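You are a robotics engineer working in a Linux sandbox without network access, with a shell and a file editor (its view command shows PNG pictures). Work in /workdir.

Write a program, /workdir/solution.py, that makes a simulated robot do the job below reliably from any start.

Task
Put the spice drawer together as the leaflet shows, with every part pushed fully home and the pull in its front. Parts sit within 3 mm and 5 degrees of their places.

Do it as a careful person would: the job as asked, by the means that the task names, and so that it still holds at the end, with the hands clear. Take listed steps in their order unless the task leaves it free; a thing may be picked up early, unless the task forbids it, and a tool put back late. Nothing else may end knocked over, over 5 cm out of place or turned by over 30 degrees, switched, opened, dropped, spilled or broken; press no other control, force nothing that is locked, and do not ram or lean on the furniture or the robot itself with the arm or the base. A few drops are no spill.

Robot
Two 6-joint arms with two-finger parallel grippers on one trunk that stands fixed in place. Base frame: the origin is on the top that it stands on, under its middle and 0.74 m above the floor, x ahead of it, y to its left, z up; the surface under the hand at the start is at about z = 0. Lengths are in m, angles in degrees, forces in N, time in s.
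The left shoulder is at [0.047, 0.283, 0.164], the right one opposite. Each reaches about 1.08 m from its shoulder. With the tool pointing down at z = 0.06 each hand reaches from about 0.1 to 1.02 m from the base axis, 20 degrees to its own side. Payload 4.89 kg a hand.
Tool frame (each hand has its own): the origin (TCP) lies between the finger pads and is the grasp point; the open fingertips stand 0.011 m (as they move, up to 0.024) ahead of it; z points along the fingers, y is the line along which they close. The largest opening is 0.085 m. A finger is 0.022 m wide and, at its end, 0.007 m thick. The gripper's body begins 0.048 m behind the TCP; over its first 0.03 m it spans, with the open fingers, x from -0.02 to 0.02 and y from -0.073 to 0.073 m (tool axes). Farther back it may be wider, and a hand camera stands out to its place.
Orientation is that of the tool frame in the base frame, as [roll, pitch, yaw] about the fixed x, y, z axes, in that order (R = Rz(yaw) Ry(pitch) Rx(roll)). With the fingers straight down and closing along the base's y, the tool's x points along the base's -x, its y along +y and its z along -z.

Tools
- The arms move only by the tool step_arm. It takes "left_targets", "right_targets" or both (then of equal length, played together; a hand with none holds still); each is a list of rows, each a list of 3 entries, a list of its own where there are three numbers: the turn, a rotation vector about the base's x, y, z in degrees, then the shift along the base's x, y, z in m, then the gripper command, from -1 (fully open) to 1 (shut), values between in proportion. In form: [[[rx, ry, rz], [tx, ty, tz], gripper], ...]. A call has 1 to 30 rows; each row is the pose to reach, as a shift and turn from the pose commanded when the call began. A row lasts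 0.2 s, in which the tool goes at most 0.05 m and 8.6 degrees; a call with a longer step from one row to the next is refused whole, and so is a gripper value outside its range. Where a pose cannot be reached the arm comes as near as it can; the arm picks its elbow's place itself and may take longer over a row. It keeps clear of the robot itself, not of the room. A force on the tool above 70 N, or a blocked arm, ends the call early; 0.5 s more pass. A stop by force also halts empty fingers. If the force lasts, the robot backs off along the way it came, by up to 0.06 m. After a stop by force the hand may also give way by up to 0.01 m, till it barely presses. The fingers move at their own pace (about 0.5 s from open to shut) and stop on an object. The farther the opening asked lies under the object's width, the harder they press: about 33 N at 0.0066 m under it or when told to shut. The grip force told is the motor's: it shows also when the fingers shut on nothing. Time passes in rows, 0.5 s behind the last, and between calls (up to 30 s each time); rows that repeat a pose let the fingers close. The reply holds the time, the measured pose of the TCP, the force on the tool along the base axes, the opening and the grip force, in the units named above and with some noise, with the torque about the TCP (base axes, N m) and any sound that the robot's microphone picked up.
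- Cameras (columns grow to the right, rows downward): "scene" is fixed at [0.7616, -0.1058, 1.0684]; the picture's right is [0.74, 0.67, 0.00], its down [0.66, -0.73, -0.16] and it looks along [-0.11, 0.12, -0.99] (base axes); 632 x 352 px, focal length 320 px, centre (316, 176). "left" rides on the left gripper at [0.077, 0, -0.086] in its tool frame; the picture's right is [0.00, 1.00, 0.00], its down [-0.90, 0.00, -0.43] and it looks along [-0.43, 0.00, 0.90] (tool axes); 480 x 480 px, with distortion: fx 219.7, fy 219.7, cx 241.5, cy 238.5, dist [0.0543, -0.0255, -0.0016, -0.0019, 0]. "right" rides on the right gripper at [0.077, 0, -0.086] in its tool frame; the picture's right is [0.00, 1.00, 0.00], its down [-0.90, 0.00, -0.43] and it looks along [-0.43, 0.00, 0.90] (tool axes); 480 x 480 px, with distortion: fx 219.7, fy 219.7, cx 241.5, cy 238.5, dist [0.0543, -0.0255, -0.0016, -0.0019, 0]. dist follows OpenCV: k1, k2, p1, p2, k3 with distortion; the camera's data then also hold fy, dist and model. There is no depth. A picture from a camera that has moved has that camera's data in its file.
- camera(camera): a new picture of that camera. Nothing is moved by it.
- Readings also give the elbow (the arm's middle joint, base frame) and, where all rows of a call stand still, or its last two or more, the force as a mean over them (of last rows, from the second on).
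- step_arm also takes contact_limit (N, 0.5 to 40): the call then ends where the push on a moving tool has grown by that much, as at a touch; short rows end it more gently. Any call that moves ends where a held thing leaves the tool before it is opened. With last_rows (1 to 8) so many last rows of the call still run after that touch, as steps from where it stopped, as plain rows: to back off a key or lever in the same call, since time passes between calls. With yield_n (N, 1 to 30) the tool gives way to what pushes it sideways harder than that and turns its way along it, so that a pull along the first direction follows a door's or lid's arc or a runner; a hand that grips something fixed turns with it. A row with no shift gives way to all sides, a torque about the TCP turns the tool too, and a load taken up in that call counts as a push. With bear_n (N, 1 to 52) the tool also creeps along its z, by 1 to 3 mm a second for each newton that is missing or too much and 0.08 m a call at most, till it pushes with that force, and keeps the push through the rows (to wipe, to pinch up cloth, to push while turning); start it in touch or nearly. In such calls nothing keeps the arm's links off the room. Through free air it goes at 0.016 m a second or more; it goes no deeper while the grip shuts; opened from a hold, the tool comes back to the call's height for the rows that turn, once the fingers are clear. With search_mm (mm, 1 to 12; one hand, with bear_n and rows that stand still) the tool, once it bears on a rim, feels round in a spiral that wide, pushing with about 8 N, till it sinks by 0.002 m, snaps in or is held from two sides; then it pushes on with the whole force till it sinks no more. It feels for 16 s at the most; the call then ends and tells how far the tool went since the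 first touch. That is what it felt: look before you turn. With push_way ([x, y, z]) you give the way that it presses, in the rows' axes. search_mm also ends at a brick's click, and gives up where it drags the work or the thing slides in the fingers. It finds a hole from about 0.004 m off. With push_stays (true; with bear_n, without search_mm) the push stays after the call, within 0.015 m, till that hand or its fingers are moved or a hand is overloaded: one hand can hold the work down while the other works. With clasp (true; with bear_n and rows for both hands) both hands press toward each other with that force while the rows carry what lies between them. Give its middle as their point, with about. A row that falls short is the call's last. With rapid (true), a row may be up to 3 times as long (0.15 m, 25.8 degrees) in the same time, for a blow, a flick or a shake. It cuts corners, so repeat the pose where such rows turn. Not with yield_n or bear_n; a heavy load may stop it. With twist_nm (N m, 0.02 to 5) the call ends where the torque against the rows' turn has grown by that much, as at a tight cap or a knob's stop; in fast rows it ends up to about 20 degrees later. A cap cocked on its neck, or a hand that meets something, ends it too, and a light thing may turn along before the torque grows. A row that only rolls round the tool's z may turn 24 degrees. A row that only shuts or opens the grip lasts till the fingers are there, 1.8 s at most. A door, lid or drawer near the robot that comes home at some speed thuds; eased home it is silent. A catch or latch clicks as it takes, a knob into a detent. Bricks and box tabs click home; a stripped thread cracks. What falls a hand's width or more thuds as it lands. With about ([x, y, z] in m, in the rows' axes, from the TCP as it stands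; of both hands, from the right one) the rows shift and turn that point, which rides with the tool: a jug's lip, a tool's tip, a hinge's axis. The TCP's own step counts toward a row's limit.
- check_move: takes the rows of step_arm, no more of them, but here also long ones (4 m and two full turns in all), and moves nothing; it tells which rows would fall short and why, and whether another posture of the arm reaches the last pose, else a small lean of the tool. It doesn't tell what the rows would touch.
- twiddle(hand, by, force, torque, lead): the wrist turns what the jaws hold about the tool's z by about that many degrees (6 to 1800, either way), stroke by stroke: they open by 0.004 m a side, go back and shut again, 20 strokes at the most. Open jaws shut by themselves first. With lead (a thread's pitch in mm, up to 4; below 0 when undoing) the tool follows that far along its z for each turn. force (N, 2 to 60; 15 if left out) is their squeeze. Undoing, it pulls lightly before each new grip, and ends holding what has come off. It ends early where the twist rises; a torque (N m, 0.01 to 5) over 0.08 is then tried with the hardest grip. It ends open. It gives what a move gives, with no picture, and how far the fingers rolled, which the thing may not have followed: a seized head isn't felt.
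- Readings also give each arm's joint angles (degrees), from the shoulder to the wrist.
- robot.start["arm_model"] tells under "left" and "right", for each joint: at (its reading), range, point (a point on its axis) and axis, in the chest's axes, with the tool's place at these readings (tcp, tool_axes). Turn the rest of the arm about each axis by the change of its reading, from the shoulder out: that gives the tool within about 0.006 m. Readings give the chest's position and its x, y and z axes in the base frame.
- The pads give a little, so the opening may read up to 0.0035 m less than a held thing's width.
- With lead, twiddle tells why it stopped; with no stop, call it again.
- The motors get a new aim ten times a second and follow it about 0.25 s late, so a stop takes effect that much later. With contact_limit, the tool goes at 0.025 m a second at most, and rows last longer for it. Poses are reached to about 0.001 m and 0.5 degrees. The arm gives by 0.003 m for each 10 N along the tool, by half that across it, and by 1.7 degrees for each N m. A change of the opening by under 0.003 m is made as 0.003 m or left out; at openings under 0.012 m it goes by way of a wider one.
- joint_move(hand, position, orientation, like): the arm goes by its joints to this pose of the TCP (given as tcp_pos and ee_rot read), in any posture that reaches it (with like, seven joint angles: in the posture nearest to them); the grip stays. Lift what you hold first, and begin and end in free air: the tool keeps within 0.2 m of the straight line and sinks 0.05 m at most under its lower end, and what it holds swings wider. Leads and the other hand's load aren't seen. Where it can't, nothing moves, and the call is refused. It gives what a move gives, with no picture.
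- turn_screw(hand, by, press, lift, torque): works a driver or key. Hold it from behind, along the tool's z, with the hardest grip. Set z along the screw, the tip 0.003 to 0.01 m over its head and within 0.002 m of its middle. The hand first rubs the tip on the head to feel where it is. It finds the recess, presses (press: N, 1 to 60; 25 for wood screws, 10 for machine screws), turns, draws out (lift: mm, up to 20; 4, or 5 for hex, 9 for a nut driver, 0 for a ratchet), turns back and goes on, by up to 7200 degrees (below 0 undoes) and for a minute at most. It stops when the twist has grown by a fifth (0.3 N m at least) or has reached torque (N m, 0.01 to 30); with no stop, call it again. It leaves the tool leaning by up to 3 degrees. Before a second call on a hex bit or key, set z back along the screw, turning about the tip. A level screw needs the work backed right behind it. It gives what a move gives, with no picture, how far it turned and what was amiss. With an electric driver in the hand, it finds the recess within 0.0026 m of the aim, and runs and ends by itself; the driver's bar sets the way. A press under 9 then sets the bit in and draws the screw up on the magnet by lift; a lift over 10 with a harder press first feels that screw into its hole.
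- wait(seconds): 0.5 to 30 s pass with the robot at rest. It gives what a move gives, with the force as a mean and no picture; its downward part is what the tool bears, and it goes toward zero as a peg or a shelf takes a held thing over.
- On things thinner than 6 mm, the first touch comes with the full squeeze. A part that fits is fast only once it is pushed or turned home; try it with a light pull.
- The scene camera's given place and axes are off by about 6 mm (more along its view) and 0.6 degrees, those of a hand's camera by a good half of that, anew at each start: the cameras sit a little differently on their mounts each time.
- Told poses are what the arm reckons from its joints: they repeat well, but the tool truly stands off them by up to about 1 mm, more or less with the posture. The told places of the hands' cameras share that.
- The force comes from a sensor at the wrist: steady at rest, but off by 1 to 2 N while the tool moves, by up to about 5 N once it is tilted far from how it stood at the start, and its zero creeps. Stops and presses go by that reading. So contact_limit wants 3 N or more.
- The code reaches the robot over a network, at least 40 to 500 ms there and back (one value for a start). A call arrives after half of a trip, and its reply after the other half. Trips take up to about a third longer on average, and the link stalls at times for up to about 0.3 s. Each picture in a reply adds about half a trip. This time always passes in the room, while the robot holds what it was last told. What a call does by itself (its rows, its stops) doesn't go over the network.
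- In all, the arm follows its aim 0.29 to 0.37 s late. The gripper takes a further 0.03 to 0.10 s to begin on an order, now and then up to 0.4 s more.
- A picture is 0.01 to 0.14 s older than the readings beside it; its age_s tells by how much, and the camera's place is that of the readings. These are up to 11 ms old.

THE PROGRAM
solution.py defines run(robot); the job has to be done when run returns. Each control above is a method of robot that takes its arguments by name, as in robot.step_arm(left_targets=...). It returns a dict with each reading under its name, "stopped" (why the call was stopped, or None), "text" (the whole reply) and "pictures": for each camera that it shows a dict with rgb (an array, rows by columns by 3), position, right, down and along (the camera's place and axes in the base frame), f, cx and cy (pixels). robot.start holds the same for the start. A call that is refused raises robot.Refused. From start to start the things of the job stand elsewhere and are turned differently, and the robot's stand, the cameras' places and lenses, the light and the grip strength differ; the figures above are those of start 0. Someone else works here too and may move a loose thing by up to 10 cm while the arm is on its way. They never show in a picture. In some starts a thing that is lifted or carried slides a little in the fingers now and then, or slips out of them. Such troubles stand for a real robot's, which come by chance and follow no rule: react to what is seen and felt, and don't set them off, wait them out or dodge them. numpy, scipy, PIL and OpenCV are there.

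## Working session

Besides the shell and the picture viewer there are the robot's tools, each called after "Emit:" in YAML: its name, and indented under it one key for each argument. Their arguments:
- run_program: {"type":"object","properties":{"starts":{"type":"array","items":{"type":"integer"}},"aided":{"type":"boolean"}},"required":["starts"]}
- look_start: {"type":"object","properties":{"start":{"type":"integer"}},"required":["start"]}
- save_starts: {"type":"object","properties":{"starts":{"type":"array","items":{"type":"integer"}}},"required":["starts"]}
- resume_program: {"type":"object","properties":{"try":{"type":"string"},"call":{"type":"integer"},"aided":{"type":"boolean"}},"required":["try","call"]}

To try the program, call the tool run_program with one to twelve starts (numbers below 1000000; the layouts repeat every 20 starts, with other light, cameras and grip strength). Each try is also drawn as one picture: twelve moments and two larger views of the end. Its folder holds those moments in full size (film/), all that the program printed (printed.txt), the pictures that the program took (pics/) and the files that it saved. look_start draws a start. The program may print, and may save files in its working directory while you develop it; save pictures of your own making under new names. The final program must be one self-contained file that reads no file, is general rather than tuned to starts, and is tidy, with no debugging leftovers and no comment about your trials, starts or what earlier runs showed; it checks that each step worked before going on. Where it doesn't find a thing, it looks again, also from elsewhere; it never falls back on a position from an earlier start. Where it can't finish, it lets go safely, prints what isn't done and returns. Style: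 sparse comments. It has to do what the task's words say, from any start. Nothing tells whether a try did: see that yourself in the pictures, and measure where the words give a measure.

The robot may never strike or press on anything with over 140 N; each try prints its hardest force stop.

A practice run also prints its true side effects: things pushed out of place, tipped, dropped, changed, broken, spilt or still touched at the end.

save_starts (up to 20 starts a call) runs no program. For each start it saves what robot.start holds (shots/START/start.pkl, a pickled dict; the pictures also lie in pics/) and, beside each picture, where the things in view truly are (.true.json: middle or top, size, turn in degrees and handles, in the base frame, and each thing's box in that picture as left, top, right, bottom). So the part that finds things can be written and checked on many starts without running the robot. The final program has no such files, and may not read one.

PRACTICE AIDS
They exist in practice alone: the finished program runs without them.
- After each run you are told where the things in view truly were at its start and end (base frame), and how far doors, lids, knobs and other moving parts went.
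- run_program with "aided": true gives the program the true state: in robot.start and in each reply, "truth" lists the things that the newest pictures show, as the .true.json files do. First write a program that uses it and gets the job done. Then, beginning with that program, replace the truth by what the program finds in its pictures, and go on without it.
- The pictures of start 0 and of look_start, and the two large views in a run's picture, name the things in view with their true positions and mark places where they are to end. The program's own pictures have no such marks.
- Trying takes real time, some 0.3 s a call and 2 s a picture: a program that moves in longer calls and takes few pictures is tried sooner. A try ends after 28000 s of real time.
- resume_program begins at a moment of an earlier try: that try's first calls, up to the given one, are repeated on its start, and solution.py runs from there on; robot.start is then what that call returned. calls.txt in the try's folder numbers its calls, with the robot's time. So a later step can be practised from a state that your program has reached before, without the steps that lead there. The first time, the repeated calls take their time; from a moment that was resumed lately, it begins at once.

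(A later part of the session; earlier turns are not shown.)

```bash
cd /workdir; cat src/g_job.py; cat dev/dbg.py dev/hooks.py dev/e12.py dev/mk.sh
```

```text
# ---------------------------------------------------------------- the job

ATTEMPTS = 8
FINGER = 7.0
NUDGES = [(0, 0), (0, 1), (0, -1), (1, 0), (-1, 0), (1, 1), (-1, -1), (1, -1), (-1, 1), (0, 2), (0, -2), (2, 0), (-2, 0)]


class Job(Handler):
    def release(self, arm):
        part = arm.let_go()
        arm.set_opening(part.thickness + 10)
        part.attach(self.front)

    def present(self, part, place, watch):
        """Holds the part at the place while the other hand looks on."""
        arm, helper = part.parent, part.parent.other
        self.park(helper)
        arm.travel(place @ inv(part.T), rest=0)
        self.watch(helper, *watch)
        self.look_at_drawer()

    def line_up(self, part, goal, keys, slack):
        """Of the aims that the arm can take, the one that brings the part's key points nearest to their goal."""
        arm = part.parent
        near, steps, options = snap(inv(arm.error) @ goal @ inv(part.T)), grid((1, 1, 1)), []
        for turn in steps:
            T = from_angles(near[:3, 3], angles_of(near) + 0.5 * turn)
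            off = inv(goal) @ arm.error @ T @ part.T
            miss = apply(off, keys) - keys + (steps @ goal[:3, :3])[:, None]
            cost = ((miss / slack) ** 2).sum(2).mean(1) + (norm(turn_of(off)) / 1.2) ** 2
            options.append((cost.min(), pose(steps[cost.argmin()]) @ T))
        return min(options, key=lambda option: option[0])[1]

    def back_off(self, arm, shift):
        arm.shift(shift, pace=8, rest=2)
        if arm.adrift:
            arm.reset_aim()
        self.look_at_drawer()

    def lower(self, part, goal, keys, slack, rims, watch):
        """Slides the part down, feeling at each rim (a height above its place) whether it has caught; the goal may depend on the rim."""
        def line(rim, nudge=(0, 0)):
            place = pose(0.7 * self.front.T[:3, :2] @ (offset + nudge)) @ goal(rim)
            T = self.line_up(part, place, np.array(keys), np.array(slack))
            T[2, 3] = (inv(arm.error) @ place @ inv(part.T))[2, 3] + rim
            return T

        def enters(rim, nudges):
            for nudge in nudges:
                if self.passes(arm, line(rim, nudge)):
                    offset[:] += nudge
                    return True
        arm, offset = part.parent, np.zeros(2)
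        self.present(part, goal(rims[0]) @ at(z=rims[0] + 32), watch)
        for count in (1, 5, 9, len(NUDGES)):
            below = [rim for rim in rims if line(rim)[2, 3] < arm.pose[2, 3] + 1]
            if all(enters(rim, NUDGES[:count]) for rim in below):
                if not arm.go(at(z=2) @ line(0), pace=5, rest=1, contact_limit=12):
                    break
            self.back_off(arm, (0, 0, 6))
        else:
            raise Trouble(f"the {part.name} does not go in")
        arm.go(at(z=-2.5) @ line(0), line(0), pace=1.5)
        self.release(arm)
        for _ in range(3):
            arm.shift((0, 0, 60), pace=20, rest=2)
            if self.look_at_drawer(part, (3, 3, 12, 0, 0, 0)) and self.is_home(part, 7):
                return
            top = at(z=part.shape.high[2] + fingertip(0) - part.grasp[2, 3]) @ part.grasp
            arm.set_opening(0)
            arm.go(inv(arm.error) @ self.front.T @ part.home @ at(z=-6) @ top, pace=5, contact_limit=15)
        raise Trouble(f"the {part.name} is not home")

    def passes(self, arm, T):
        """Whether the tool gets down through this pose; if not, it lifts the part off the rim again."""
        if not arm.go(at(z=max(arm.aim[2, 3] - T[2, 3] - 8, 2)) @ T, at(z=2) @ T, pace=5, rest=3, contact_limit=5):
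            force, torque = arm.force, arm.torque
            stopped = arm.go(at(z=-3.5) @ T, pace=4, rest=3, contact_limit=5)
            if not stopped and (arm.force - force)[2] < 2.2 and abs((arm.torque - torque) @ T[:3, 1]) < 0.12:
                return True
        arm.go(at(z=3) @ arm.pose, pace=8, rest=1)
        if arm.adrift:
            arm.reset_aim()
        return False

    def fit_side(self, part):
        # The side keeps its shoulder off the front till that is below the front's top.
        def goal(rim):
            return self.front.T @ part.home @ at(-2.2 if rim > 55 else -0.3, 0, 0, -0.3 * np.sign(part.home[1, 3]))
        self.lower(part, goal, [(0, 0, 5.4)], (0.5, 0.3, 9), [58, 52.6], (36, part.home[1, 3], 72, 108, 40))

    def square_sides(self, least, most, each):
        """The sides swivel in their dovetails; pinches them straight till their spread at the back, summed and each, is within bounds."""
        def side_at(s, spread):
            return self.sides[s].home @ at(yaw=s * np.degrees(spread / BACK_DADO))
        for _ in range(6):
            out = self.spread(BACK_DADO)
            if least < sum(out.values()) < most and max(map(abs, out.values())) < each:
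                return
            target = (least + most) / 4
            s = max(out, key=out.get)
            s = s if out[s] > target + 0.8 else -s
            arm, side = self.arms[s < 0], self.sides[s]
            place = side_at(s, target)
            T = self.front.T @ place @ hand(-132, 0, 62)
            self.park(arm.other)
            arm.travel(at(z=40) @ T, 30)
            self.look_at_drawer()
            T = inv(arm.error) @ self.front.T @ place @ hand(-132, 0, 62)
            if not arm.go(at(z=25) @ T, T, pace=5, contact_limit=6):
                arm.set_opening(0)
                arm.set_opening(26)
                side.T = place
                self.sides[-s].T = side_at(-s, max(out[-s], -1.1 - target))
            arm.shift((0, 0, 60), pace=20)
            self.watch(arm.other, 15, 0, 75, 130, 30)
            self.look_at_drawer()
        raise Trouble("the sides do not stand square")

    def brace(self, arm, part):
        finger = self.bracing(arm, part, part.grasp)
        arm.travel(pose((10 if part.shape is SLAT else -10) * self.front.T[:3, 0]) @ finger, 0, rest=0)
        arm.go(inv(arm.error) @ finger, pace=4, rest=3)
        self.look_at_drawer(part if part.parent is self.front else None, (6, 0, 0, 0, 0, 0))

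    def fit_slat(self, part):
        def aim(depth, y=0, yaw=0, tilt=0, z=0):
            goal = self.across(SIDE_END, SLAT_Z) @ pose((depth - SLAT_WIDTH / 2, y, z), (tilt, 0, yaw))
            return self.line_up(part, goal, corners, np.array((3, 0.8, 0.4)))
        arm = part.parent
        corners = np.array([(SLAT_WIDTH / 2, y, 3) for y in (56.3, -56.3)])
        self.present(part, self.across(SIDE_END, SLAT_Z) @ at(-36, 0, 4), (-110, 0, 101, 100, 35))
        self.brace(arm.other, part)
        for nudge in NUDGES[:1] + NUDGES[:5]:
            gap = sum(self.spread(SIDE_END).values()) / 2
            if gap > 2.4 or self.depth(part) > 8:
                break
            # One corner goes in first and then moves toward its groove's bottom, which leaves the other room.
            way = [(-7, gap + 0.2, -3.5), (0.5, gap + 0.2, -3.5), (0.5, 3 - gap, -3.5), (5, 1.5 - gap, 0), (9, 0, 0), (39, 0, 0)]
            arm.go(aim(*way[0], *nudge), pace=4, rest=2)
            arm.go(*(aim(*step, *nudge) for step in way[1:]), pace=2.5, rest=1, contact_limit=9)
            self.look_at_drawer()
            ends = np.array([apply(inv(side.pose()) @ part.pose(), corner) * (1, s, 1) for (s, side), corner in zip(self.sides.items(), corners)])
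            if ends[:, 0].min() > SIDE_END + 27 and ends[:, 1].min() > -3.6:
                self.release(arm)
                return self.push_slat(arm, part)
            self.back_off(arm, (SIDE_END - 6 - ends[:, 0].max()) * self.front.T[:3, 0])
        raise Trouble(f"the {part.name} does not go into the grooves")

    def push_slat(self, arm, part):
        """Pushes a slat that lies in the grooves home, in strokes, for the fingertips stick to its edge and bear down on it."""
        def finger(x, goal, z=0):
            lean = np.clip(35 + 0.2 * goal, 5, 28)
            edge = pose((x - SLAT_WIDTH / 2, 0, 3.5 + 0.16 * lean + z), (0, -lean, 0))
            return inv(arm.error) @ self.front.T @ edge @ hand(-FINGER, 0, fingertip(0), -90 * arm.side)
        end = part.home[0, 3]
        for force in (10, 12, 16, 20):
            x = part.T[0, 3]
            arm.go(at(z=16) @ arm.aim, finger(x - 7, x, 20), pace=20)
            arm.set_opening(0)
            for goal in [*np.arange(x + 18, end - 10, 35), end + 4 + 0.5 * force]:
                if arm.go(finger(x - 6, goal), finger(goal, goal), pace=5, contact_limit=force):
                    break
                x = goal
            tip = apply(inv(self.front.T) @ arm.error @ arm.pose, (0, 0, fingertip(0)))
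            part.T = at(min(tip[0] + FINGER + SLAT_WIDTH / 2 + 4, end), 0, SLAT_Z)
            x = min(part.T[0, 3] - 8, -70)
            arm.go(pose(-6 * self.front.T[:3, 0]) @ arm.aim, finger(x, x, 68), pace=20, rest=2)
            if self.look_at_drawer(part, (15, 0, 0, 0, 0, 0)) and -1.2 < part.T[0, 3] - end < 3:
                return
        raise Trouble(f"the {part.name} is not home")

    def fit_back(self, part):
        self.lower(part, lambda rim: self.place_of(part), [(0, 55, 0), (0, -55, 0)], (0.3, 0.6, 9), [52], (-45, 0, 101, 110, 35))

    def fit_long(self, part):
        def goal(rim):
            T = self.place_of(part)
            return T @ at(y=np.clip((inv(T) @ self.across(CROSS_DADO, FLOOR_Z))[1, 3], -0.4, 0.4))
        self.lower(part, goal, [(0, 75, 0), (0, -75, 0)], (0.3, 0.5, 9), [47, 40.6], (-5, 0, 80, 115, 40))

    def fit_short(self, part):
        def goal(rim):
            T = self.place_of(part)
            return T @ at(*np.clip((inv(T) @ self.long.pose())[:2, 3], -0.8, 0.8) * (0.4 if rim > 18 else 1))
        self.lower(part, goal, [(0, 54, 0), (0, -54, 0)], (0.3, 0.3, 9), [41, 18], (35, 0, 101, 110, 35))

    def fit_pull(self, part):
        arm, watch = part.parent, (125, 0, 75, 85, 40)
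        self.present(part, self.front.T @ part.home @ at(36), watch)
        self.brace(arm.other, part)
        for nudge in NUDGES[:1] + NUDGES[:5]:
            before, *way = (self.line_up(part, self.front.T @ part.home @ at(x, *nudge), np.array([(-19, 0, 0)]), np.array((3, 0.3, 0.3)))
                            for x in (15, 11, -12))
            arm.go(before, pace=5, rest=2)
            arm.go(*way, pace=3, contact_limit=15)
            self.look_at_drawer(hidden=True)
            if (inv(self.front.T @ part.home) @ part.pose())[0, 3] < 5:
                break
            self.back_off(arm, 20 * self.front.T[:3, 0])
        else:
            raise Trouble("the pull does not go into its hole")
        self.release(arm)
        arm.shift((0, 0, 70), pace=20)
        arm.other.shift(-8 * self.front.T[:3, 0], pace=8)
        self.park(arm)
        self.watch(arm.other, *watch)
        if not (self.look_at_drawer(part, (12, 0, 0, 0, 0, 0)) and self.is_home(part, 2.2)):
            raise Trouble("the pull is not home")

    def resume(self, part):
        """Goes on with a part that has been found again, if it is in the drawer; tells whether it is home then."""
        part.T = min((part.T @ pose(turn=turn) for turn in turns_alike(part.shape)), key=lambda T: distance(T, self.front.T @ part.home))
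        x, y, z = apply(inv(self.front.T), part.T[:3, 3])
        part.attach(self.front)
        if part.shape is SLAT and SIDE_END + 3 < x < 0 and abs(y) < 5 and abs(z - SLAT_Z) < 2.5:
            arm = min(self.arms, key=lambda arm: self.fitting_strain(arm, part, self.grasps(part, arm)[0]))
            part.grasp = self.grasps(part, arm)[0]
            self.park(arm.other)
            arm.travel(at(z=50) @ self.letting_go(part, part.grasp), 0)
            self.brace(arm.other, part)
            self.push_slat(arm, part)
        elif not self.is_home(part, 2.2 if part is self.pull else 7):
            part.attach(None)
        return part.parent is self.front

    def install(self, part, attempt):
        if attempt or not (part.known and self.front.known):
            self.recover(part, attempt)
            if self.resume(part):
                return
        if len(self.drawer) > 2:
            self.square_sides({SLAT: -1.2, BACK: -0.3}.get(part.shape, -2), 3, 4.5)
        self.pick(part)
        fitting = {SLAT: self.fit_slat, BACK: self.fit_back, LONG: self.fit_long, SHORT: self.fit_short, PULL: self.fit_pull}
        fitting.get(part.shape, self.fit_side)(part)

    def finish(self, attempt):
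        if attempt:
            self.recover(self.front, attempt)
        else:
            self.inspect()
        self.square_sides(-1.5, 2.2, 1.3)
        for part in self.parts[1:]:
            if not self.is_home(part, 2.8):
                raise Trouble(f"the {part.name} is not in its place")

    def inspect(self):
        for arm in self.arms:
            self.park(arm)
        for arm in self.arms:
            self.watch(arm, -45, 0, 101, 110, 35)
        self.look_at_drawer()

    def clear_hands(self, attempt):
        for arm in sorted(self.arms[::(-1) ** attempt], key=lambda arm: bool(arm.held)):
            if arm.held:
                self.put_down(arm)
            self.park(arm)

    def recover(self, part, attempt):
        """Empties the hands and finds out anew how things stand; a front that has been moved goes back to its place."""
        self.clear_hands(attempt)
        part.attach(None)
        self.seek(part)
        if len(self.drawer) > 1:
            self.inspect()
        elif self.front.stand is not None and distance(self.front.T, self.front.stand) > 20:
            self.pick(self.front)
            self.front.source = self.front.stand
            self.put_down(self.front.parent)

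    def persist(self, step, *arguments):
        for attempt in range(ATTEMPTS):
            try:
                return step(*arguments, attempt)
            except (Trouble, self.rig.robot.Refused) as trouble:
                reason = trouble
        raise Trouble(reason)


def run(robot):
    job = Job(robot)
    left = job.parts[1:]
    try:
        job.calibrate()
        job.persist(job.survey)
        while left:
            job.persist(job.install, left[0])
            left.pop(0)
        job.persist(job.finish)
        print("The drawer is put together.")
    except Trouble as trouble:
        print(f"Not finished: {trouble}. Still to set in: {', '.join(part.name for part in left) or 'nothing'}.")
    try:
        job.persist(job.clear_hands)
    except Trouble as trouble:
        print(f"The hands are not clear: {trouble}.")

import pickle, traceback, os
np.set_printoptions(precision=2,suppress=True,linewidth=200)
def p6(T): return np.r_[T[:3,3],turn_of(T)]
def overlay(view,parts,name,scale=2,hands=False):
    im=cv2.resize(view.rgb[:,:,::-1],None,fx=scale,fy=scale,interpolation=cv2.INTER_CUBIC)
    for part,i,uv,normal,al in view.edges(parts,parts):
        e,s=view.offsets(uv,normal,1.5)
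        for p,a,b,c in zip(uv,e,s,al):
            q=(p+0.5)*scale-0.5
            cv2.circle(im,(int(round(q[0])),int(round(q[1]))),1,(0,255,0) if abs(a)<0.8 and b>5 else (0,0,255) if c else (255,128,0),-1)
    cv2.imwrite(name+'.jpg',im)
def job_state(j):
    return dict(arms=[(a.mount,a.seat.T@a.mount,a.command,a.aim,a.error,a.foot,getattr(a.held,'name',None)) for a in j.arms],
        parts=[(p.T,p.known,getattr(p.parent,'name',None)) for p in j.parts],board=j.board.T,leaflet=j.leaflet.T,
        grasps=[p.grasp for p in j.parts],sources=[p.source for p in j.parts],stands=[p.stand for p in j.parts],more=[(a.adrift,0,a.held_width) for a in j.arms],extra={k:v for k,v in vars(j).items() if k in ('site','stands')},state={k:v for k,v in j.rig.state.items() if k not in('pictures','truth')})
def set_state(j,d):
    by={x.name:x for x in j.parts+j.arms}
    for a,m in zip(j.arms,d['arms']):
        a.mount,M,a.command,a.aim,a.error,a.foot=m[:6]; a.seat.T=M@inv(a.mount); a.held=by.get(m[6])
    for a,m in zip(j.arms,d.get('more',[])): a.adrift,a.centre,a.held_width=(*m,getattr(a.held,'thickness',0))[:3]
    for p,g in zip(j.parts,d.get('grasps',[])): p.grasp=g
    for p,g in zip(j.parts,d.get('sources',[])): p.source=g
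    for p,g in zip(j.parts,d.get('stands',[])): p.stand=g
    for p,(T,k,par) in zip(j.parts,d['parts']): p.T,p.known,p.parent=T,k,by.get(par)
    j.board.T,j.leaflet.T=d['board'],d['leaflet']; j.easel=cKDTree(apply(j.leaflet.T,EASEL)); vars(j).update(d['extra'])
class Fake:
    def __init__(s,start): s.start=start
def blank_job():
    return Job(Fake(pickle.load(open('/workdir/shots/0/start.pkl','rb'))))
def extra(rig): return [l[:150] for l in rig.state['text'].split('\n') if not l.startswith(('left_','right_','chest','clock')) and 'joints allow' not in l]

LOG=open('log.txt','w'); CALLS=[0]; JOB=[None]; NV=[0]
def log(*a,show=False):
    j=JOB[0]; line='%4d %5.0f '%(CALLS[0],j.rig.state['clock'] if j else 0)+' '.join(map(str,a))
    LOG.write(line+'\n'); LOG.flush()
    if show: print(line)
LAST={}
def truth(out):
    for t in out.get('truth') or []:
        c=1000*np.array(t['centre']); seen=LAST.setdefault(t['name'],[])
        if seen and min(norm(c-o) for o in seen[-9:])>6 and 'board' not in t['name']: log('TRUE',t['name'],c,'yaw',t['yaw'],'tilt',t['tilt'])
        if not seen or min(norm(c-o) for o in seen[-9:])>3: seen.append(c)
class Counting:
    def __init__(s,r): s.r=r; s.start=r.start; s.Refused=r.Refused; s.shots={}; truth(r.start)
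    def __getattr__(s,k):
        f=getattr(s.r,k)
        def g(**kw):
            CALLS[0]+=1; out=f(**kw)
            if k=='camera': s.shots[kw['camera']]=out['pictures'][kw['camera']]
            truth(out)
            return out
        return g
def hook(cls,name):
    def deco(f):
        old=getattr(cls,name); setattr(cls,name,lambda self,*a,**k:f(old,self,*a,**k))
    return deco
@hook(Arm,'play')
def _(old,a,poses,**o):
    try: return old(a,poses,**o)
    finally:
        j=JOB[0]; s=''
        if j and j.easel is not None and len(poses)>2:
            c=[min((j.easel.query(np.linspace(p,q,40))[0].min()-r,k) for k,(p,q,r) in enumerate(a.posture(T)[2])) for T in poses]
            k=int(np.argmin([x[0] for x in c]))
            if c[k][0]<3: log('NEAR leaflet %.0f link %d row %d/%d (end %.0f)'%(*c[k],k+1,len(poses),c[-1][0]),p6(poses[k]))
        if a.held and j: s=' part '+str(p6(inv(j.front.T@a.held.home)@a.held.pose()))
        log('  ',a.name[0],len(poses),o or '','at',a.pose[:3,3],'lag',a.pose[:3,3]-a.aim[:3,3],'F',a.force,'M',a.torque,'w %.1f'%a.width,s,*extra(a.rig))
@hook(Rig,'views')
def _(old,rig,*c,**k):
    vs=old(rig,*c,**k); j=JOB[0]
    if j and j.easel is not None:
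        NV[0]+=1
        pickle.dump((job_state(j),{v.arm.name if v.arm else 'scene':rig.robot.shots.get(v.arm.name if v.arm else 'scene') for v in vs}),open('v%03d.pkl'%NV[0],'wb'))
    return vs
@hook(Bench,'refine')
def _(old,j,views,wanted,*a,**k):
    met=old(j,views,wanted,*a,**k)
    if a and a[0][0]==6: return met
    for v in views: overlay(v,j.known,'v%03d_%s'%(NV[0],v.arm.name))
    log('look',NV[0],' | '.join('%s %.2f/%d'%(p.name,*q) for p,q in met.items()))
    for p in wanted:
        log('      ',p.name,p6(inv(j.board.T)@p.T) if p.parent is None else p6(inv(p.home)@p.T) if p.parent is j.front else ('in hand',p6(p.T@p.grasp)))
    return met
_search=search
def search(views,part,*a,**k):
    r=_search(views,part,*a,**k); log('search',part.name,'%.2f'%r,p6(inv(JOB[0].board.T)@part.T),'mid',part.middle); return r
_init=Trouble.__init__
def _t(self,*a): _init(self,*a); log('TROUBLE',*a,show=not isinstance(a[0],Exception))
Trouble.__init__=_t
def save(j,name):
    pickle.dump(job_state(j),open(name+'.pkl','wb')); log('SAVED',name)
@hook(Job,'install')
def _(old,j,part,attempt):
    save(j,'s%03d'%CALLS[0]); log('INSTALL',part.name,attempt); old(j,part,attempt)
@hook(Job,'finish')
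def _(old,j,attempt):
    save(j,'s%03d'%CALLS[0]); log('INSTALL finish',attempt); old(j,attempt)
@hook(Job,'choose')
def _(old,j,part):
    w=old(j,part); log('CHOOSE',part.name,w[0].name,p6(w[1]),w[2],w[3],w[4] is not None,'strain %.0f'%w[0].strain(part.T@w[1],j.easel)); return w
@hook(Job,'drag')
def _(old,j,part):
    log('SHOVE',part.name); old(j,part)
def make_job(robot,resume=None):
    robot=Counting(robot)
    if resume:
        j=blank_job(); set_state(j,pickle.load(open(resume,'rb'))); j.rig.robot=robot; j.rig.state=robot.start
        CALLS[0]=int(resume[-7:-4])
    else: j=Job(robot)
    JOB[0]=j; return j

def run(robot):
    j=make_job(robot,RESUME)
    try:
        if not RESUME: j.calibrate(); j.persist(j.survey); log('board',p6(j.board.T),'leaflet',p6(j.leaflet.T),[p6(a.seat.T) for a in j.arms])
        for p in j.parts[1:]:
            if p.parent is not j.front: j.persist(j.install,p)
        j.persist(j.finish)
        print('done',np.array(list(j.spread(BACK_DADO).values())))
    except Trouble: save(j,'s%03d'%CALLS[0]); j.rig.robot.camera(camera='scene')
    try: j.persist(j.clear_hands)
    except Trouble: pass

DROP=dict(p=1.0,done=set(),armed=None,rng=None,only=None)
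@hook(Job,'present')
def _(old,j,part,*a):
    if DROP['rng'] is None: DROP['rng']=np.random.default_rng(int(np.asarray(j.rig.robot.start['pictures']['left']['rgb'],int).sum()) if j.rig.robot.start.get('pictures') else 1)
    if part.name not in DROP['done'] and (DROP['only'] is None or part.name in DROP['only']):
        DROP['done'].add(part.name)
        if DROP['rng'].random()<DROP['p']: DROP['armed']=part.parent
    old(j,part,*a)
@hook(Arm,'rows')
def _(old,a,poses):
    if DROP['armed'] is not a or len(poses)<=6: return old(a,poses)
    DROP['armed']=None; rng=DROP['rng']
    k=int(rng.integers(4,max(5,min(len(poses)-2,20)))); roll=rng.choice([0,-1,1],p=[0.3,0.35,0.35])*(a.held.shape not in (SLAT,PULL))
    log('FORCED DROP',a.held.name,'row',k,len(poses),'roll',roll,p6(poses[k]))
    tail=poses[k:k+5]; n=4*abs(roll)
    poses[k:]=[poses[k-1]@pose(turn=(7*roll*(i+1),0,0)) for i in range(n)]+[T@pose(turn=(7*roll*n,0,0)) for T in tail]
    rows=old(a,poses)
    for row in rows[a.name+'_targets'][k+n:k+n+2]: row[2]=max(-1,1-2*(a.held_width+(25,45)[abs(roll)])/85)
    return rows
#!/bin/bash
# mk.sh [experiment] [resume state]
cd /workdir; cat src/*.py dev/dbg.py dev/hooks.py dev/${1:-e6}.py > solution.py
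if [ -n "$2" ]; then echo "RESUME='/workdir/$2'" >> solution.py; else echo "RESUME=None" >> solution.py; fi
python3 -m py_compile solution.py
```

```bash
cd /workdir; cat dev/ev.sh dev/l.py; python3 dev/l.py runs/042_start112 385 490 | cut -c1-230 | head -150
```

```text
for r in runs/$1*; do echo == $r; python3 dev/l.py $r 0 3000 "FORCED|TROUBLE|search|CHOOSE.*True|SHOVE" | awk '$1>24' | sed -e 's/TROUBLE/!/' -e 's/slipped out of the fingers/slipped/' | cut -c1-130; done
import sys,re
# l.py log from to
a,b=int(sys.argv[2]),int(sys.argv[3])
for l in open(sys.argv[1]+'/log.txt'):
    n=int(l[:4])
    if a<=n<=b:
        l=re.sub(r'\[\s+','[',l.rstrip()); l=re.sub(r'\s+',' ',l).replace("{'contact_limit': ","c").replace('}','').replace("('in hand', array(","hand").replace('))','').replace(' ]',']')
        if len(sys.argv)>4 and not re.search(sys.argv[4],l): continue
        l=re.sub(r' lag \[[^\]]*\]','',l) if 'LAG' not in sys.argv else l
        print(l[:230])
 385 1141 l 17 at [491.2 295.1 174.8] F [0.3 -1.7 0.3] M [0.25 0.06 0.] w 0.0 stops so far: 2, the hardest at 70 N
 387 1145 l 10 at [510.8 115. 149.8] F [0.2 -2. 1.] M [0.4 0.07 -0.03] w 0.0 stops so far: 2, the hardest at 70 N
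 389 1150 l 17 at [501. 175.4 175.5] F [-0.4 -1.7 0.7] M [0.25 -0.07 0.01] w 0.0 stops so far: 2, the hardest at 70 N
 391 1154 l 15 at [329.8 239.8 639.9] F [0.8 -1.7 0.1] M [0.27 0.1 0.] w 0.0 stops so far: 2, the hardest at 70 N
 392 1159 r 18 at [499.6 -205.1 175.5] F [-1. -1. 0.8] M [0.13 -0.15 0.02] w 72.0 stops so far: 2, the hardest at 70 N
 394 1163 r 17 at [490.1 -205.4 174.7] F [0.1 -0.9 0.7] M [0.12 0. 0.01] w 72.0 stops so far: 2, the hardest at 70 N
 396 1167 r 10 at [510.8 -25.3 150.2] F [0.2 -1.1 1.6] M [0.02 -0.01 0.01] w 72.0 stops so far: 2, the hardest at 70 N
 398 1172 r 17 at [500.8 -84.8 174.7] F [-0.9 -0.7 0.] M [0.1 -0.14 0.] w 72.0 stops so far: 2, the hardest at 70 N
 399 1172 search second slat 0.76 [-42.66 -254.98 16.57 -10.13 -0.19 -5.68] mid [457.9 -209.41 19.48]
 400 1206 r 15 at [329.5 -239.9 640.4] F [-0.6 -1.2 -0.3] M [0.18 -0.08 0.02] w 72.0 stops so far: 2, the hardest at 70 N
 401 1210 l 18 at [465.2 157.9 148.8] F [1. -1. 2.1] M [0.38 0.16 -0.07] w 0.0 stops so far: 2, the hardest at 70 N
 402 1216 r 19 at [522.9 -56.4 119.3] F [0.2 -0.4 1.9] M [-0.09 -0.01 0.02] w 0.0 stops so far: 2, the hardest at 70 N
 404 1216 look 116 front 0.94/362 | right side 0.90/655 | left side 0.92/615 | first slat 0.96/73
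 404 1216 front [69.83 -1.25 8.74 -0.07 -0.02 -1.03]
 404 1216 right side [0.27 0.21 0.01 0.04 -0.01 -0.02]
 404 1216 left side [-0.14 -0.34 0.02 -0.16 -0.06 -0.08]
 404 1216 first slat [1.5 -0.6 0.02 -0.01 0.04 0.53]
 404 1216 CHOOSE second slat left [0. 16. 19. -127.28 -127.28 0.] 48 24 False strain 0
 405 1222 r 16 at [329.8 -239.9 640.2] F [-0.9 -1.2 -0.2] M [0.16 -0.13 0.02] w 0.0 stops so far: 2, the hardest at 70 N
 406 1227 l 19 at [460.3 -180.7 87.1] F [0.5 -1.2 1.] M [0.23 0.07 -0.01] w 72.0 stops so far: 2, the hardest at 70 N
 407 1227 look 117 second slat 0.85/141
 407 1227 second slat [-41.97 -253.78 16.59 -10.08 -0.21 -5.52]
 408 1229 l 1 at [459.7 -181.4 78.2] F [0.6 -0.9 1.5] M [0.2 0.08 -0.01] w 72.0 stops so far: 2, the hardest at 70 N
 409 1232 l 11 c6 at [460.1 -188.9 33.2] F [0.7 -1.4 1.2] M [0.25 0.1 -0.01] w 72.0 stops so far: 2, the hardest at 70 N
 410 1234 l 1 at [460.1 -188.9 33.2] F [0.8 -0.9 1.3] M [0.2 0.09 0.] w 48.1 stops so far: 2, the hardest at 70 N
 411 1234 TRUE cedar bottom slat [458. -209. 36.] yaw 84.0 tilt 8
 411 1235 l 2 at [459.9 -188.9 48.8] F [0. -1.7 0.6] M [0.3 -0.01 -0.02] w 48.1 part [-25.93 -254.54 17.98 -10. -0.27 -4.48] stops so far: 2, the hardest at 70 N
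 412 1235 TRUE cedar bottom slat [359. 47. 134.] yaw 89.0 tilt 2
 412 1238 l 10 at [359.8 64. 150.1] F [1.1 -1.6 0.9] M [0.25 0.15 0.] w 48.1 part [-129.12 -0.72 116.77 -0.07 0.04 -0.07] stops so far: 2, the hardest at 70 N
 413 1238 TRUE cedar bottom slat [359. 46. 21.] yaw 89.0 tilt 2
 413 1244 l 12 c15 at [359.6 63.7 37.3] F [1.5 -1.4 1.7] M [0.2 0.21 0.01] w 48.1 part [-129.56 -0.85 3.97 -0.07 0.04 -0.07] stops so far: 2, the hardest at 70 N
 414 1248 r 20 at [458.6 -54.8 108.7] F [0.3 -1.1 2.] M [-0.03 -0.01 0.03] w 0.0 stops so far: 2, the hardest at 70 N
 416 1248 look 118 front 0.77/41 | right side 0.87/515 | left side 0.87/153 | first slat 0.42/64 | second slat 0.67/275
 416 1248 front [69.38 -2.11 8.83 -0.01 0.04 -1.12]
 416 1248 right side [0.01 0.18 -0. 0.05 0.01 0.07]
 416 1248 left side [-0.23 -0.04 0.01 -0.07 0.02 0.11]
 416 1248 first slat [0.93 -0.62 0.01 -0.05 -0.02 0.03]
 416 1248 second slat hand[-1.88, -0.08, -0.2 , -0.26, 2.9 , 0.13]
 417 1254 r 14 at [645.9 41.1 150.1] F [-1.1 -1.2 0.8] M [0.13 -0.2 -0.05] w 0.0 stops so far: 2, the hardest at 70 N
 418 1260 r 12 c15 at [605.7 41.9 41.] F [-0.8 -0.8 1.5] M [0.08 -0.19 -0.03] w 0.0 stops so far: 2, the hardest at 70 N
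 419 1262 r 6 at [595.9 42.8 41.4] F [-0.1 -0.6 1.] M [0.06 -0.07 -0.02] w 0.0 stops so far: 2, the hardest at 70 N
 421 1262 look 119 front 0.81/103 | right side 0.88/433 | left side 0.97/111 | first slat 0.98/30 | second slat 0.83/159
 421 1262 front [68.67 -2.09 8.87 0.02 -0.02 -1.15]
 421 1262 right side [0.12 0.43 0.05 0.05 0.08 0.23]
 421 1262 left side [0.05 -0.08 -0.06 0.03 -0.03 0.15]
 421 1262 first slat [1.11 -0.62 0.01 -0.03 0.01 0.24]
 421 1262 second slat hand[-1.24, 0.08, -1.23, 0.53, 0.91, 0.33]
 422 1262 TRUE cedar bottom slat [363. 47. 16.] yaw 85.0 tilt 1
 422 1266 l 4 at [365.1 65. 32.2] F [0.6 -1.5 1.1] M [0.23 0.09 0.02] w 48.1 part [-124.75 0.28 0.29 -0.14 0.14 -3.63] stops so far: 2, the hardest at 70 N
 423 1266 TRUE left drawer side [487. -13. 35.] yaw 90.0 tilt 0
 423 1266 TRUE cedar bottom slat [377. 46. 16.] yaw 89.0 tilt 1
 423 1269 l 24 c9 at [378. 63.8 32.] F [-0.6 -1.6 1.7] M [0.28 0.05 -0.04] w 48.1 part [-110.9 -0.62 0.04 -0.04 0.44 -0.24] stops so far: 2, the hardest at 70 N stopped in row 12 (left hand): the force on the tool changed by as mu
 425 1269 look 120 front 0.57/140 | right side 0.70/423 | left side 0.92/108 | first slat 0.98/29 | second slat 0.78/157
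 425 1269 front [72.22 -2.17 8.86 -0.07 0.01 0.51]
 425 1269 right side [0.12 0.86 0.01 -0.04 0.01 -1.5]
 425 1269 left side [-0.06 0.07 -0.05 0.04 -0.03 -0.34]
 425 1269 first slat [1.14 -0.44 0.01 -0.01 -0. 0.74]
 425 1269 second slat hand[-1.35, -1.17, -1.16, -3.2 , 1.65, 0.3]
 426 1273 l 4 at [366.3 63.2 32.4] F [0.3 -0.8 1.1] M [0.15 0.05 0.01] w 48.1 part [-124.94 5.02 -0.11 0.59 -3.15 -1.84] stops so far: 2, the hardest at 70 N
 429 1274 look 121 front 0.72/149 | right side 0.85/440 | left side 0.95/110 | first slat 0.98/26 | second slat 0.76/175
 429 1274 front [71.9 -1.99 8.85 0.03 0.02 1.48]
 429 1274 right side [0.16 0.83 0.11 -0.02 0.08 -2.47]
 429 1274 left side [0.02 0.41 -0.04 -0.02 -0.03 -1.33]
 429 1274 first slat [0.68 0.21 0.02 -0.02 -0.02 -0.22]
 429 1274 second slat hand[-1.35, -0.75, -1.1 , -2.1 , 1.67, 0.29]
 430 1278 l 3 at [368.1 63.7 33.1] F [0.5 -1.7 1.1] M [0.27 0.05 0.] w 48.1 part [-124.89 8.58 0.6 0.14 0.4 -3.72] stops so far: 2, the hardest at 70 N
 431 1278 TRUE cedar bottom slat [541. 44. 17.] yaw 90.0 tilt 0
 431 1278 TRUE cedar bottom slat [398. 44. 18.] yaw 91.0 tilt 3
 431 1278 TRUE cedar bottom slat [575. -255. 21.] yaw 92.0 tilt 0
 431 1282 l 22 c9 at [398.9 62.4 33.] F [0.8 -2.1 1.7] M [0.28 -0.03 -0.07] w 48.1 part [-93.17 6.5 0.5 0.12 0.71 -0.23] stops so far: 2, the hardest at 70 N stopped in row 18 (left hand): the force on the tool changed by as much 
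 433 1282 look 122 front 0.78/144 | right side 0.88/397 | left side 0.98/100 | first slat 0.97/19 | second slat 0.71/125
 433 1282 front [74.22 -2.37 8.85 -0.03 0. 0.81]
 433 1282 right side [0.32 0.77 0.09 -0.07 0.1 -1.41]
 433 1282 left side [-0.01 0.39 -0.04 -0.04 -0.04 -0.5]
 433 1282 first slat [0.38 0.21 0.02 -0.01 -0. -0.24]
 433 1282 second slat hand[-1.39, -0.73, -1.15, -2.09, 1.54, 0.35]
 434 1282 TRUE left drawer side [462. -13. 35.] yaw 91.0 tilt 0
 434 1282 TRUE right drawer side [459. 103. 35.] yaw 90.0 tilt 0
 434 1282 TRUE cedar bottom slat [515. 45. 17.] yaw 91.0 tilt 0
 434 1282 TRUE walnut drawer front [549. 46. 38.] yaw 91.0 tilt 0
 434 1286 l 6 at [370.4 62.2 33.1] F [1.2 -1.1 2.2] M [0.24 0.13 0.01] w 48.1 part [-123.92 4.44 1.05 0.05 0.66 0.98] stops so far: 2, the hardest at 70 N
 437 1287 look 123 front 0.92/189 | right side 0.88/381 | left side 0.99/43 | first slat 0.93/22 | second slat 0.78/121
 437 1287 front [48.32 -0.45 8.86 -0.02 0.04 1.37]
 437 1287 right side [-0.03 -0.04 0.05 -0.04 0.08 -1.45]
 437 1287 left side [0. 0.25 -0.02 -0.03 -0.01 -0.37]
 437 1287 first slat [-0.04 0.21 0.01 -0. -0.03 -0.5]
 437 1287 second slat hand[-1.45, -0.81, -1.06, -2.21, 1.45, 0.33]
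 437 1287 TROUBLE the second slat does not go into the grooves
 437 1287 SAVED s437
 437 1287 INSTALL second slat 3
 438 1291 r 3 at [637.7 42.3 150.2] F [-1.2 -1. 1.] M [0.11 -0.21 -0.03] w 0.0 stops so far: 2, the hardest at 70 N
 440 1297 r 19 at [329.9 -240.1 639.9] F [-0.8 -0.9 0.1] M [0.11 -0.12 0.] w 0.0 stops so far: 2, the hardest at 70 N
 441 1298 l 1 at [370.4 62.2 33.] F [0.9 -1.6 1.4] M [0.26 0.1 0.01] w 51.7 stops so far: 2, the hardest at 70 N
 442 1299 l 1 at [370.4 62.2 33.] F [1. -1.8 1.5] M [0.3 0.11 0.] w 59.6 stops so far: 2, the hardest at 70 N
 443 1304 l 18 at [329.2 240. 639.6] F [1. -1.5 0.7] M [0.22 0.13 0.01] w 59.6 stops so far: 2, the hardest at 70 N
 444 1308 l 18 at [500.6 294.5 174.7] F [1.8 -1.5 1.6] M [0.24 0.24 0.02] w 59.6 stops so far: 2, the hardest at 70 N
 446 1313 l 17 at [491. 294.6 174.8] F [1.2 -1.5 1.7] M [0.24 0.16 0.01] w 59.6 stops so far: 2, the hardest at 70 N
 448 1317 l 10 at [510.6 114.9 149.8] F [1.2 -1. 1.9] M [0.35 0.2 -0.1] w 59.6 stops so far: 2, the hardest at 70 N
 450 1321 l 17 at [501.3 174.6 175.1] F [0.7 -1.6 0.9] M [0.24 0.08 0.] w 59.6 stops so far: 2, the hardest at 70 N
 452 1326 l 15 at [329.6 239.9 640.] F [0.6 -1. 0.6] M [0.16 0.08 0.] w 59.6 stops so far: 2, the hardest at 70 N
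 453 1330 r 18 at [499.9 -205.3 174.8] F [-1. -1.1 0.9] M [0.15 -0.15 0.02] w 0.0 stops so far: 2, the hardest at 70 N
 455 1335 r 17 at [490. -205. 174.7] F [-0.6 -0.7 0.7] M [0.09 -0.09 0.02] w 0.0 stops so far: 2, the hardest at 70 N
 457 1338 r 10 at [510.7 -25.3 150.1] F [0.1 -1.3 1.4] M [0.07 -0.01 0.] w 0.0 stops so far: 2, the hardest at 70 N
 459 1343 r 17 at [500.5 -85.4 175.] F [-0.6 -0.7 0.7] M [0.08 -0.09 0.01] w 0.0 stops so far: 2, the hardest at 70 N
 460 1343 search second slat 0.83 [-131.53 -0.06 12.3 0.22 -4.69 1.78] mid [369.03 45.07 15.41]
 461 1369 r 15 at [329.8 -239.9 639.6] F [-0.5 -0.2 0.] M [0.03 -0.07 0.01] w 0.0 stops so far: 2, the hardest at 70 N
 462 1374 l 18 at [441.1 155. 148.9] F [0.3 -1.6 1.8] M [0.42 0.09 -0.01] w 0.0 stops so far: 2, the hardest at 70 N
 463 1379 r 19 at [507.6 -55.7 118.5] F [0.2 -0.7 2.5] M [-0.11 -0.02 0.02] w 0.0 stops so far: 2, the hardest at 70 N
 465 1379 look 132 front 0.94/408 | right side 0.91/653 | left side 0.94/600 | first slat 0.58/133
 465 1379 front [49.63 0.67 8.78 -0.07 -0.02 1.4]
 465 1379 right side [-0.41 0.09 -0.01 0.01 -0.03 -1.48]
 465 1379 left side [-1.01 0.01 0.03 -0.07 -0.11 -0.43]
 465 1379 first slat [-0.14 0.27 -0.01 -0.01 0.04 -0.24]
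 465 1379 CHOOSE second slat left [0. 0. 20.62 127.28 127.28 -0.] 48 24 False strain 0
 466 1386 r 16 at [329.4 -240.1 639.9] F [-0.8 -0.9 0.2] M [0.12 -0.1 0.02] w 0.0 stops so far: 2, the hardest at 70 N
 467 1391 l 19 at [362.9 44.8 88.5] F [0.4 -1.7 1.4] M [0.26 0.07 0.04] w 72.0 stops so far: 2, the hardest at 70 N
 468 1391 look 133 second slat 0.95/128
 468 1391 second slat [-129.78 -2.21 12.42 0.21 -4.68 1.76]
 469 1392 l 1 at [365.4 43.2 78.9] F [0.8 -1.5 1.3] M [0.23 0.12 0.02] w 72.0 stops so far: 2, the hardest at 70 N
 470 1395 l 10 c6 at [368.6 42.7 35.3] F [1.2 -1.4 2.6] M [0.21 0.2 0.04] w 72.0 stops so far: 2, the hardest at 70 N
 471 1397 l 1 at [368.6 42.7 35.5] F [0.8 -1.6 1.4] M [0.16 0.1 0.03] w 48.1 stops so far: 2, the hardest at 70 N
 472 1397 TRUE left drawer side [436. -14. 35.] yaw 91.0 tilt 0
 472 1397 TRUE right drawer side [433. 102. 35.] yaw 90.0 tilt 0
 472 1397 TRUE cedar bottom slat [489. 45. 17.] yaw 91.0 tilt 0
 472 1397 TRUE cedar bottom slat [344. 43. 17.] yaw 92.0 tilt 3
 472 1397 TRUE walnut drawer front [524. 45. 38.] yaw 92.0 tilt 0
 472 1399 l 6 c20 at [343.1 41.5 35.3] F [1.8 -2. 1.9] M [0.25 0.21 0.07] w 48.1 part [-123.5 0.89 -1.63 0.22 -4.66 0.37] stops so far: 2, the hardest at 70 N
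 473 1399 TRUE left drawer side [436. -14. 50.] yaw 91.0 tilt 1
 473 1399 TRUE right drawer side [433. 102. 50.] yaw 90.0 tilt 0
 473 1399 TRUE cedar bottom slat [489. 45. 32.] yaw 91.0 tilt 0
 473 1399 TRUE cedar bottom slat [343. 43. 32.] yaw 92.0 tilt 3
 473 1401 l 2 at [342.8 41.7 50.7] F [1.5 -1.4 0.] M [0.21 0.34 0.04] w 48.1 part [-123.68 1.14 13.78 0.42 -4.86 0.36] stops so far: 2, the hardest at 70 N
 474 1401 TRUE left drawer side [431. -13. 143.] yaw 90.0 tilt 5
 474 1401 TRUE right drawer side [430. 103. 142.] yaw 89.0 tilt 5
 474 1401 TRUE cedar bottom slat [483. 45. 120.] yaw 90.0 tilt 5
 474 1401 TRUE cedar bottom slat [338. 45. 132.] yaw 91.0 tilt 1
 474 1402 l 4 at [339.2 44.1 150.3] F [1. -1.5 0.3] M [0.22 0.25 0.] w 48.1 part [-128.79 3.23 113.3 0.02 -0.06 -0.65] stops so far: 2, the hardest at 70 N
 475 1402 TRUE left drawer side [424. -15. 50.] yaw 91.0 tilt 12
 475 1402 TRUE right drawer side [423. 99. 69.] yaw 91.0 tilt 15
 475 1402 TRUE cedar bottom slat [481. 43. 53.] yaw 91.0 tilt 15
 475 1402 TRUE cedar bottom slat [339. 44. 25.] yaw 91.0 tilt 10
 475 1402 TRUE cedar bottom slat [575. -255. 21.] yaw 92.0 tilt 0
 475 1408 l 12 c15 at [339.4 43.5 43.2] F [0.7 0.3 10.5] M [0.13 -0.42 0.02] w 48.1 part [-128.52 2.61 6.2 -0.69 -0.95 -0.64] stops so far: 2, the hardest at 70 N
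 476 1413 r 20 at [443.2 -57.9 108.8] F [-0.4 -0.6 2.1] M [-0.09 -0.09 -0.04] w 0.0 stops so far: 2, the hardest at 70 N
 478 1413 look 134 front 0.20/172 | right side 0.15/424 | left side 0.25/294 | first slat 0.07/123 | second slat 0.64/159
 478 1413 front [4.65 -4.08 8.9 -0.08 0.05 0.58]
 478 1413 right side [0.17 -0.94 0.01 0.01 0.01 -1.67]
 478 1413 left side [-0.08 1.04 0.02 0.02 0.02 -0.42]
 478 1413 first slat [-0.08 0.27 0.01 0.01 -0.01 -0.19]
 478 1413 second slat hand[-2.64, 0.51, 0.81, 0.51, 9.94, -0.1]
```

```bash
cd /workdir; python3 dev/l.py runs/042_start106 138 170 | cut -c1-260 | head -60; grep -n "would meet" runs/042_start106/*.txt | head -5 | cut -c1-400; for r in runs/03[1-8]*; do n=$(grep -c "'contact_limit': 9}" $r/log.txt); m=$(grep "'contact_limit': 9}" $r/log.txt | grep -c "stopped in"); echo -n "$(basename $r):$n/$m "; done
```

```text
 139 467 look 41 front 0.94/551 | right side 0.90/769
 139 467 front [65.17 -0.07 9.2 0.01 -0.09 -0.23]
 139 467 right side [-0.1 0.08 0.09 -0.12 0.06 -0.34]
 139 467 CHOOSE left side right [-132. 15.88 26. -0. 127.28 -127.28] 52.0 24 True strain 0
 140 472 l 15 at [329.7 240. 640.2] F [0.2 0.7 -0.4] M [-0.11 0.02 0.01] w 0.0
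 141 476 r 11 at [511.6 -87.9 84.8] F [0.5 -0.3 0.4] M [0.06 0.08 0.] w 76.3
 142 476 look 42 left side 0.83/484
 142 476 left side [125.87 -75.52 14.99 90.29 6.07 6.2]
 143 477 r 1 at [510.9 -89. 75.3] F [0.2 -0.1 0.7] M [0.02 0.05 0.] w 76.3
 144 480 r 10 c6 at [510.7 -89. 30.6] F [0.4 -0.5 0.5] M [0.06 0.06 0.02] w 76.3
 145 482 r 1 at [510.8 -89. 30.8] F [0. -0.2 3.] M [-0.04 0.04 -0.02] w 51.9
 146 482 TRUE left drawer side [539. -50. 29.] yaw -11.0 tilt 90
 146 484 r 2 at [510.6 -89.1 45.8] F [0.4 0. -0.6] M [-0.02 0.1 -0.03] w 51.9 part [65.8 -17.88 20.75 90.39 6.33 6.3]
 148 484 TRUE left drawer side [364. 145. 189.] yaw 165.0 tilt 45
 148 489 r 11 at [340.4 101. 200.3] F [-1.2 -1.5 -2.6] M [0.02 -0.29 0.14] w 51.9 part [62.7 264.65 161.87 43.91 11.78 28.71]
 149 493 l 13 at [475. 157.1 292.] F [-2.3 3. 0.2] M [-0.26 -0.24 0.28] w 34.1
 150 495 l 5 at [424. 171. 239.1] F [-2.2 3.1 0.] M [-0.25 -0.22 0.3] w 34.1
 152 495 look 43 left side 0.91/506
 152 495 left side hand[-0.11, 0.12, 0.2 , 0.43, 0.07, 0.17]
 153 500 l 13 c6 at [386. 182.1 200.1] F [-1.3 3.2 0.8] M [-0.3 -0.21 0.33] w 34.1
 154 501 l 1 at [386.1 182.1 200.2] F [-1. 2.7 1.3] M [-0.21 -0.13 0.29] w 9.9
 155 502 r 1 at [340.4 101. 200.] F [-1.5 -1.1 -2.4] M [-0.01 -0.35 0.12] w 72.4
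 156 504 TROUBLE the right arm can't reach where it should
 156 504 r 7 at [291.9 114.1 250.9] F [-0.8 -1.1 -2.8] M [-0.01 -0.35 0.08] w 72.4 right hand out of reach, approached as far as the arm can: row 6 (row 6: the arm would meet the other arm; short by 0.014 m and 0.0 degrees)
 156 504 SAVED s156
 156 504 INSTALL left side 3
 157 506 r 1 at [292. 114.1 250.7] F [-1. -1.2 -2.3] M [0.03 -0.33 0.09] w 72.4
 159 508 TROUBLE the right arm can't reach where it should
 159 508 r 16 at [292. 114.1 250.7] F [-0.9 -1.1 -2.5] M [0.01 -0.34 0.08] w 72.4 right hand out of reach, approached as far as the arm can: row 2 (row 2: the arm would meet the other arm; short by 0.038 m and 6.0 degrees)
 159 508 SAVED s159
 159 508 INSTALL left side 4
 160 509 r 1 at [292. 114.1 250.8] F [-0.9 -1.2 -2.5] M [0.02 -0.33 0.09] w 72.4
 162 512 TROUBLE the right arm can't reach where it should
 162 512 r 16 at [292. 114.1 250.7] F [-1. -1.1 -2.6] M [0. -0.34 0.08] w 72.4 right hand out of reach, approached as far as the arm can: row 2 (row 2: the arm would meet the other arm; short by 0.038 m and 6.0 degrees)
 162 512 SAVED s162
 162 512 INSTALL left side 5
 163 513 r 1 at [292. 114.1 250.7] F [-0.8 -1.1 -2.7] M [0.01 -0.34 0.08] w 72.4
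 165 515 TROUBLE the right arm can't reach where it should
 165 515 r 16 at [292. 114.1 250.7] F [-1. -0.9 -2.5] M [-0.01 -0.36 0.06] w 72.4 right hand out of reach, approached as far as the arm can: row 2 (row 2: the arm would meet the other arm; short by 0.038 m and 6.0 degrees)
 165 515 SAVED s165
 165 515 INSTALL left side 6
 166 517 r 1 at [292. 114.1 250.7] F [-0.9 -1. -2.8] M [0. -0.36 0.08] w 72.4
 168 519 TROUBLE the right arm can't reach where it should
 168 519 r 16 at [292. 114.1 250.7] F [-1. -0.9 -2.6] M [-0.01 -0.36 0.07] w 72.4 right hand out of reach, approached as far as the arm can: row 2 (row 2: the arm would meet the other arm; short by 0.038 m and 6.0 degrees)
 168 519 SAVED s168
 168 519 INSTALL left side 7
 169 520 r 1 at [292. 114.1 250.7] F [-1. -0.9 -2.4] M [-0.01 -0.33 0.07] w 72.4
runs/042_start106/log.txt:178: 156   504    r 7  at [291.9 114.1 250.9] lag [-0.12  0.14 -0.24] F [-0.8 -1.1 -2.8] M [-0.01 -0.35  0.08] w 72.4  right hand out of reach, approached as far as the arm can: row 6 (row 6: the arm would meet the other arm; short by 0.014 m and 0.0 degrees)
runs/042_start106/log.txt:183: 159   508    r 16  at [292.  114.1 250.7] lag [ 0.   0.1 -0.3] F [-0.9 -1.1 -2.5] M [ 0.01 -0.34  0.08] w 72.4  right hand out of reach, approached as far as the arm can: row 2 (row 2: the arm would meet the other arm; short by 0.038 m and 6.0 degrees)
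runs/042_start106/log.txt:188: 162   512    r 16  at [292.  114.1 250.7] lag [ 0.   0.1 -0.3] F [-1.  -1.1 -2.6] M [ 0.   -0.34  0.08] w 72.4  right hand out of reach, approached as far as the arm can: row 2 (row 2: the arm would meet the other arm; short by 0.038 m and 6.0 degrees)
runs/042_start106/log.txt:193: 165   515    r 16  at [292.  114.1 250.7] lag [ 0.   0.1 -0.3] F [-1.  -0.9 -2.5] M [-0.01 -0.36  0.06] w 72.4  right hand out of reach, approached as far as the arm can: row 2 (row 2: the arm would meet the other arm; short by 0.038 m and 6.0 degrees)
runs/042_start106/log.txt:198: 168   519    r 16  at [292.  114.1 250.7] lag [ 0.   0.1 -0.3] F [-1.  -0.9 -2.6] M [-0.01 -0.36  0.07] w 72.4  right hand out of reach, approached as far as the arm can: row 2 (row 2: the arm would meet the other arm; short by 0.038 m and 6.0 degrees)
031_start40:3/0 031_start41:4/1 031_start42:4/1 031_start43:0/0 031_start45:3/0 031_start46:0/0 031_start47:0/0 031_start48:3/0 032_start46:16/2 032_start47:0/0 032_start48:3/0 032_start49:3/0 032_start50:5/1 032_start51:3/0 032_start52:3/0 032_start53:3/0 032_start54:3/0 032_start59:5/1 033_start61:3/0 033_start64:3/0 033_start66:3/0 033_start70:3/0 033_start72:3/0 033_start74:3/0 033_start79:0/0 034_start61:0/0 035_start72:0/0 035_start79:3/0 035_start81:3/0 035_start84:3/0 036_start72:0/0 037_start72:0/0 038_start104:4/0 038_start86:3/0 038_start87:3/0 038_start92:3/0 
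```

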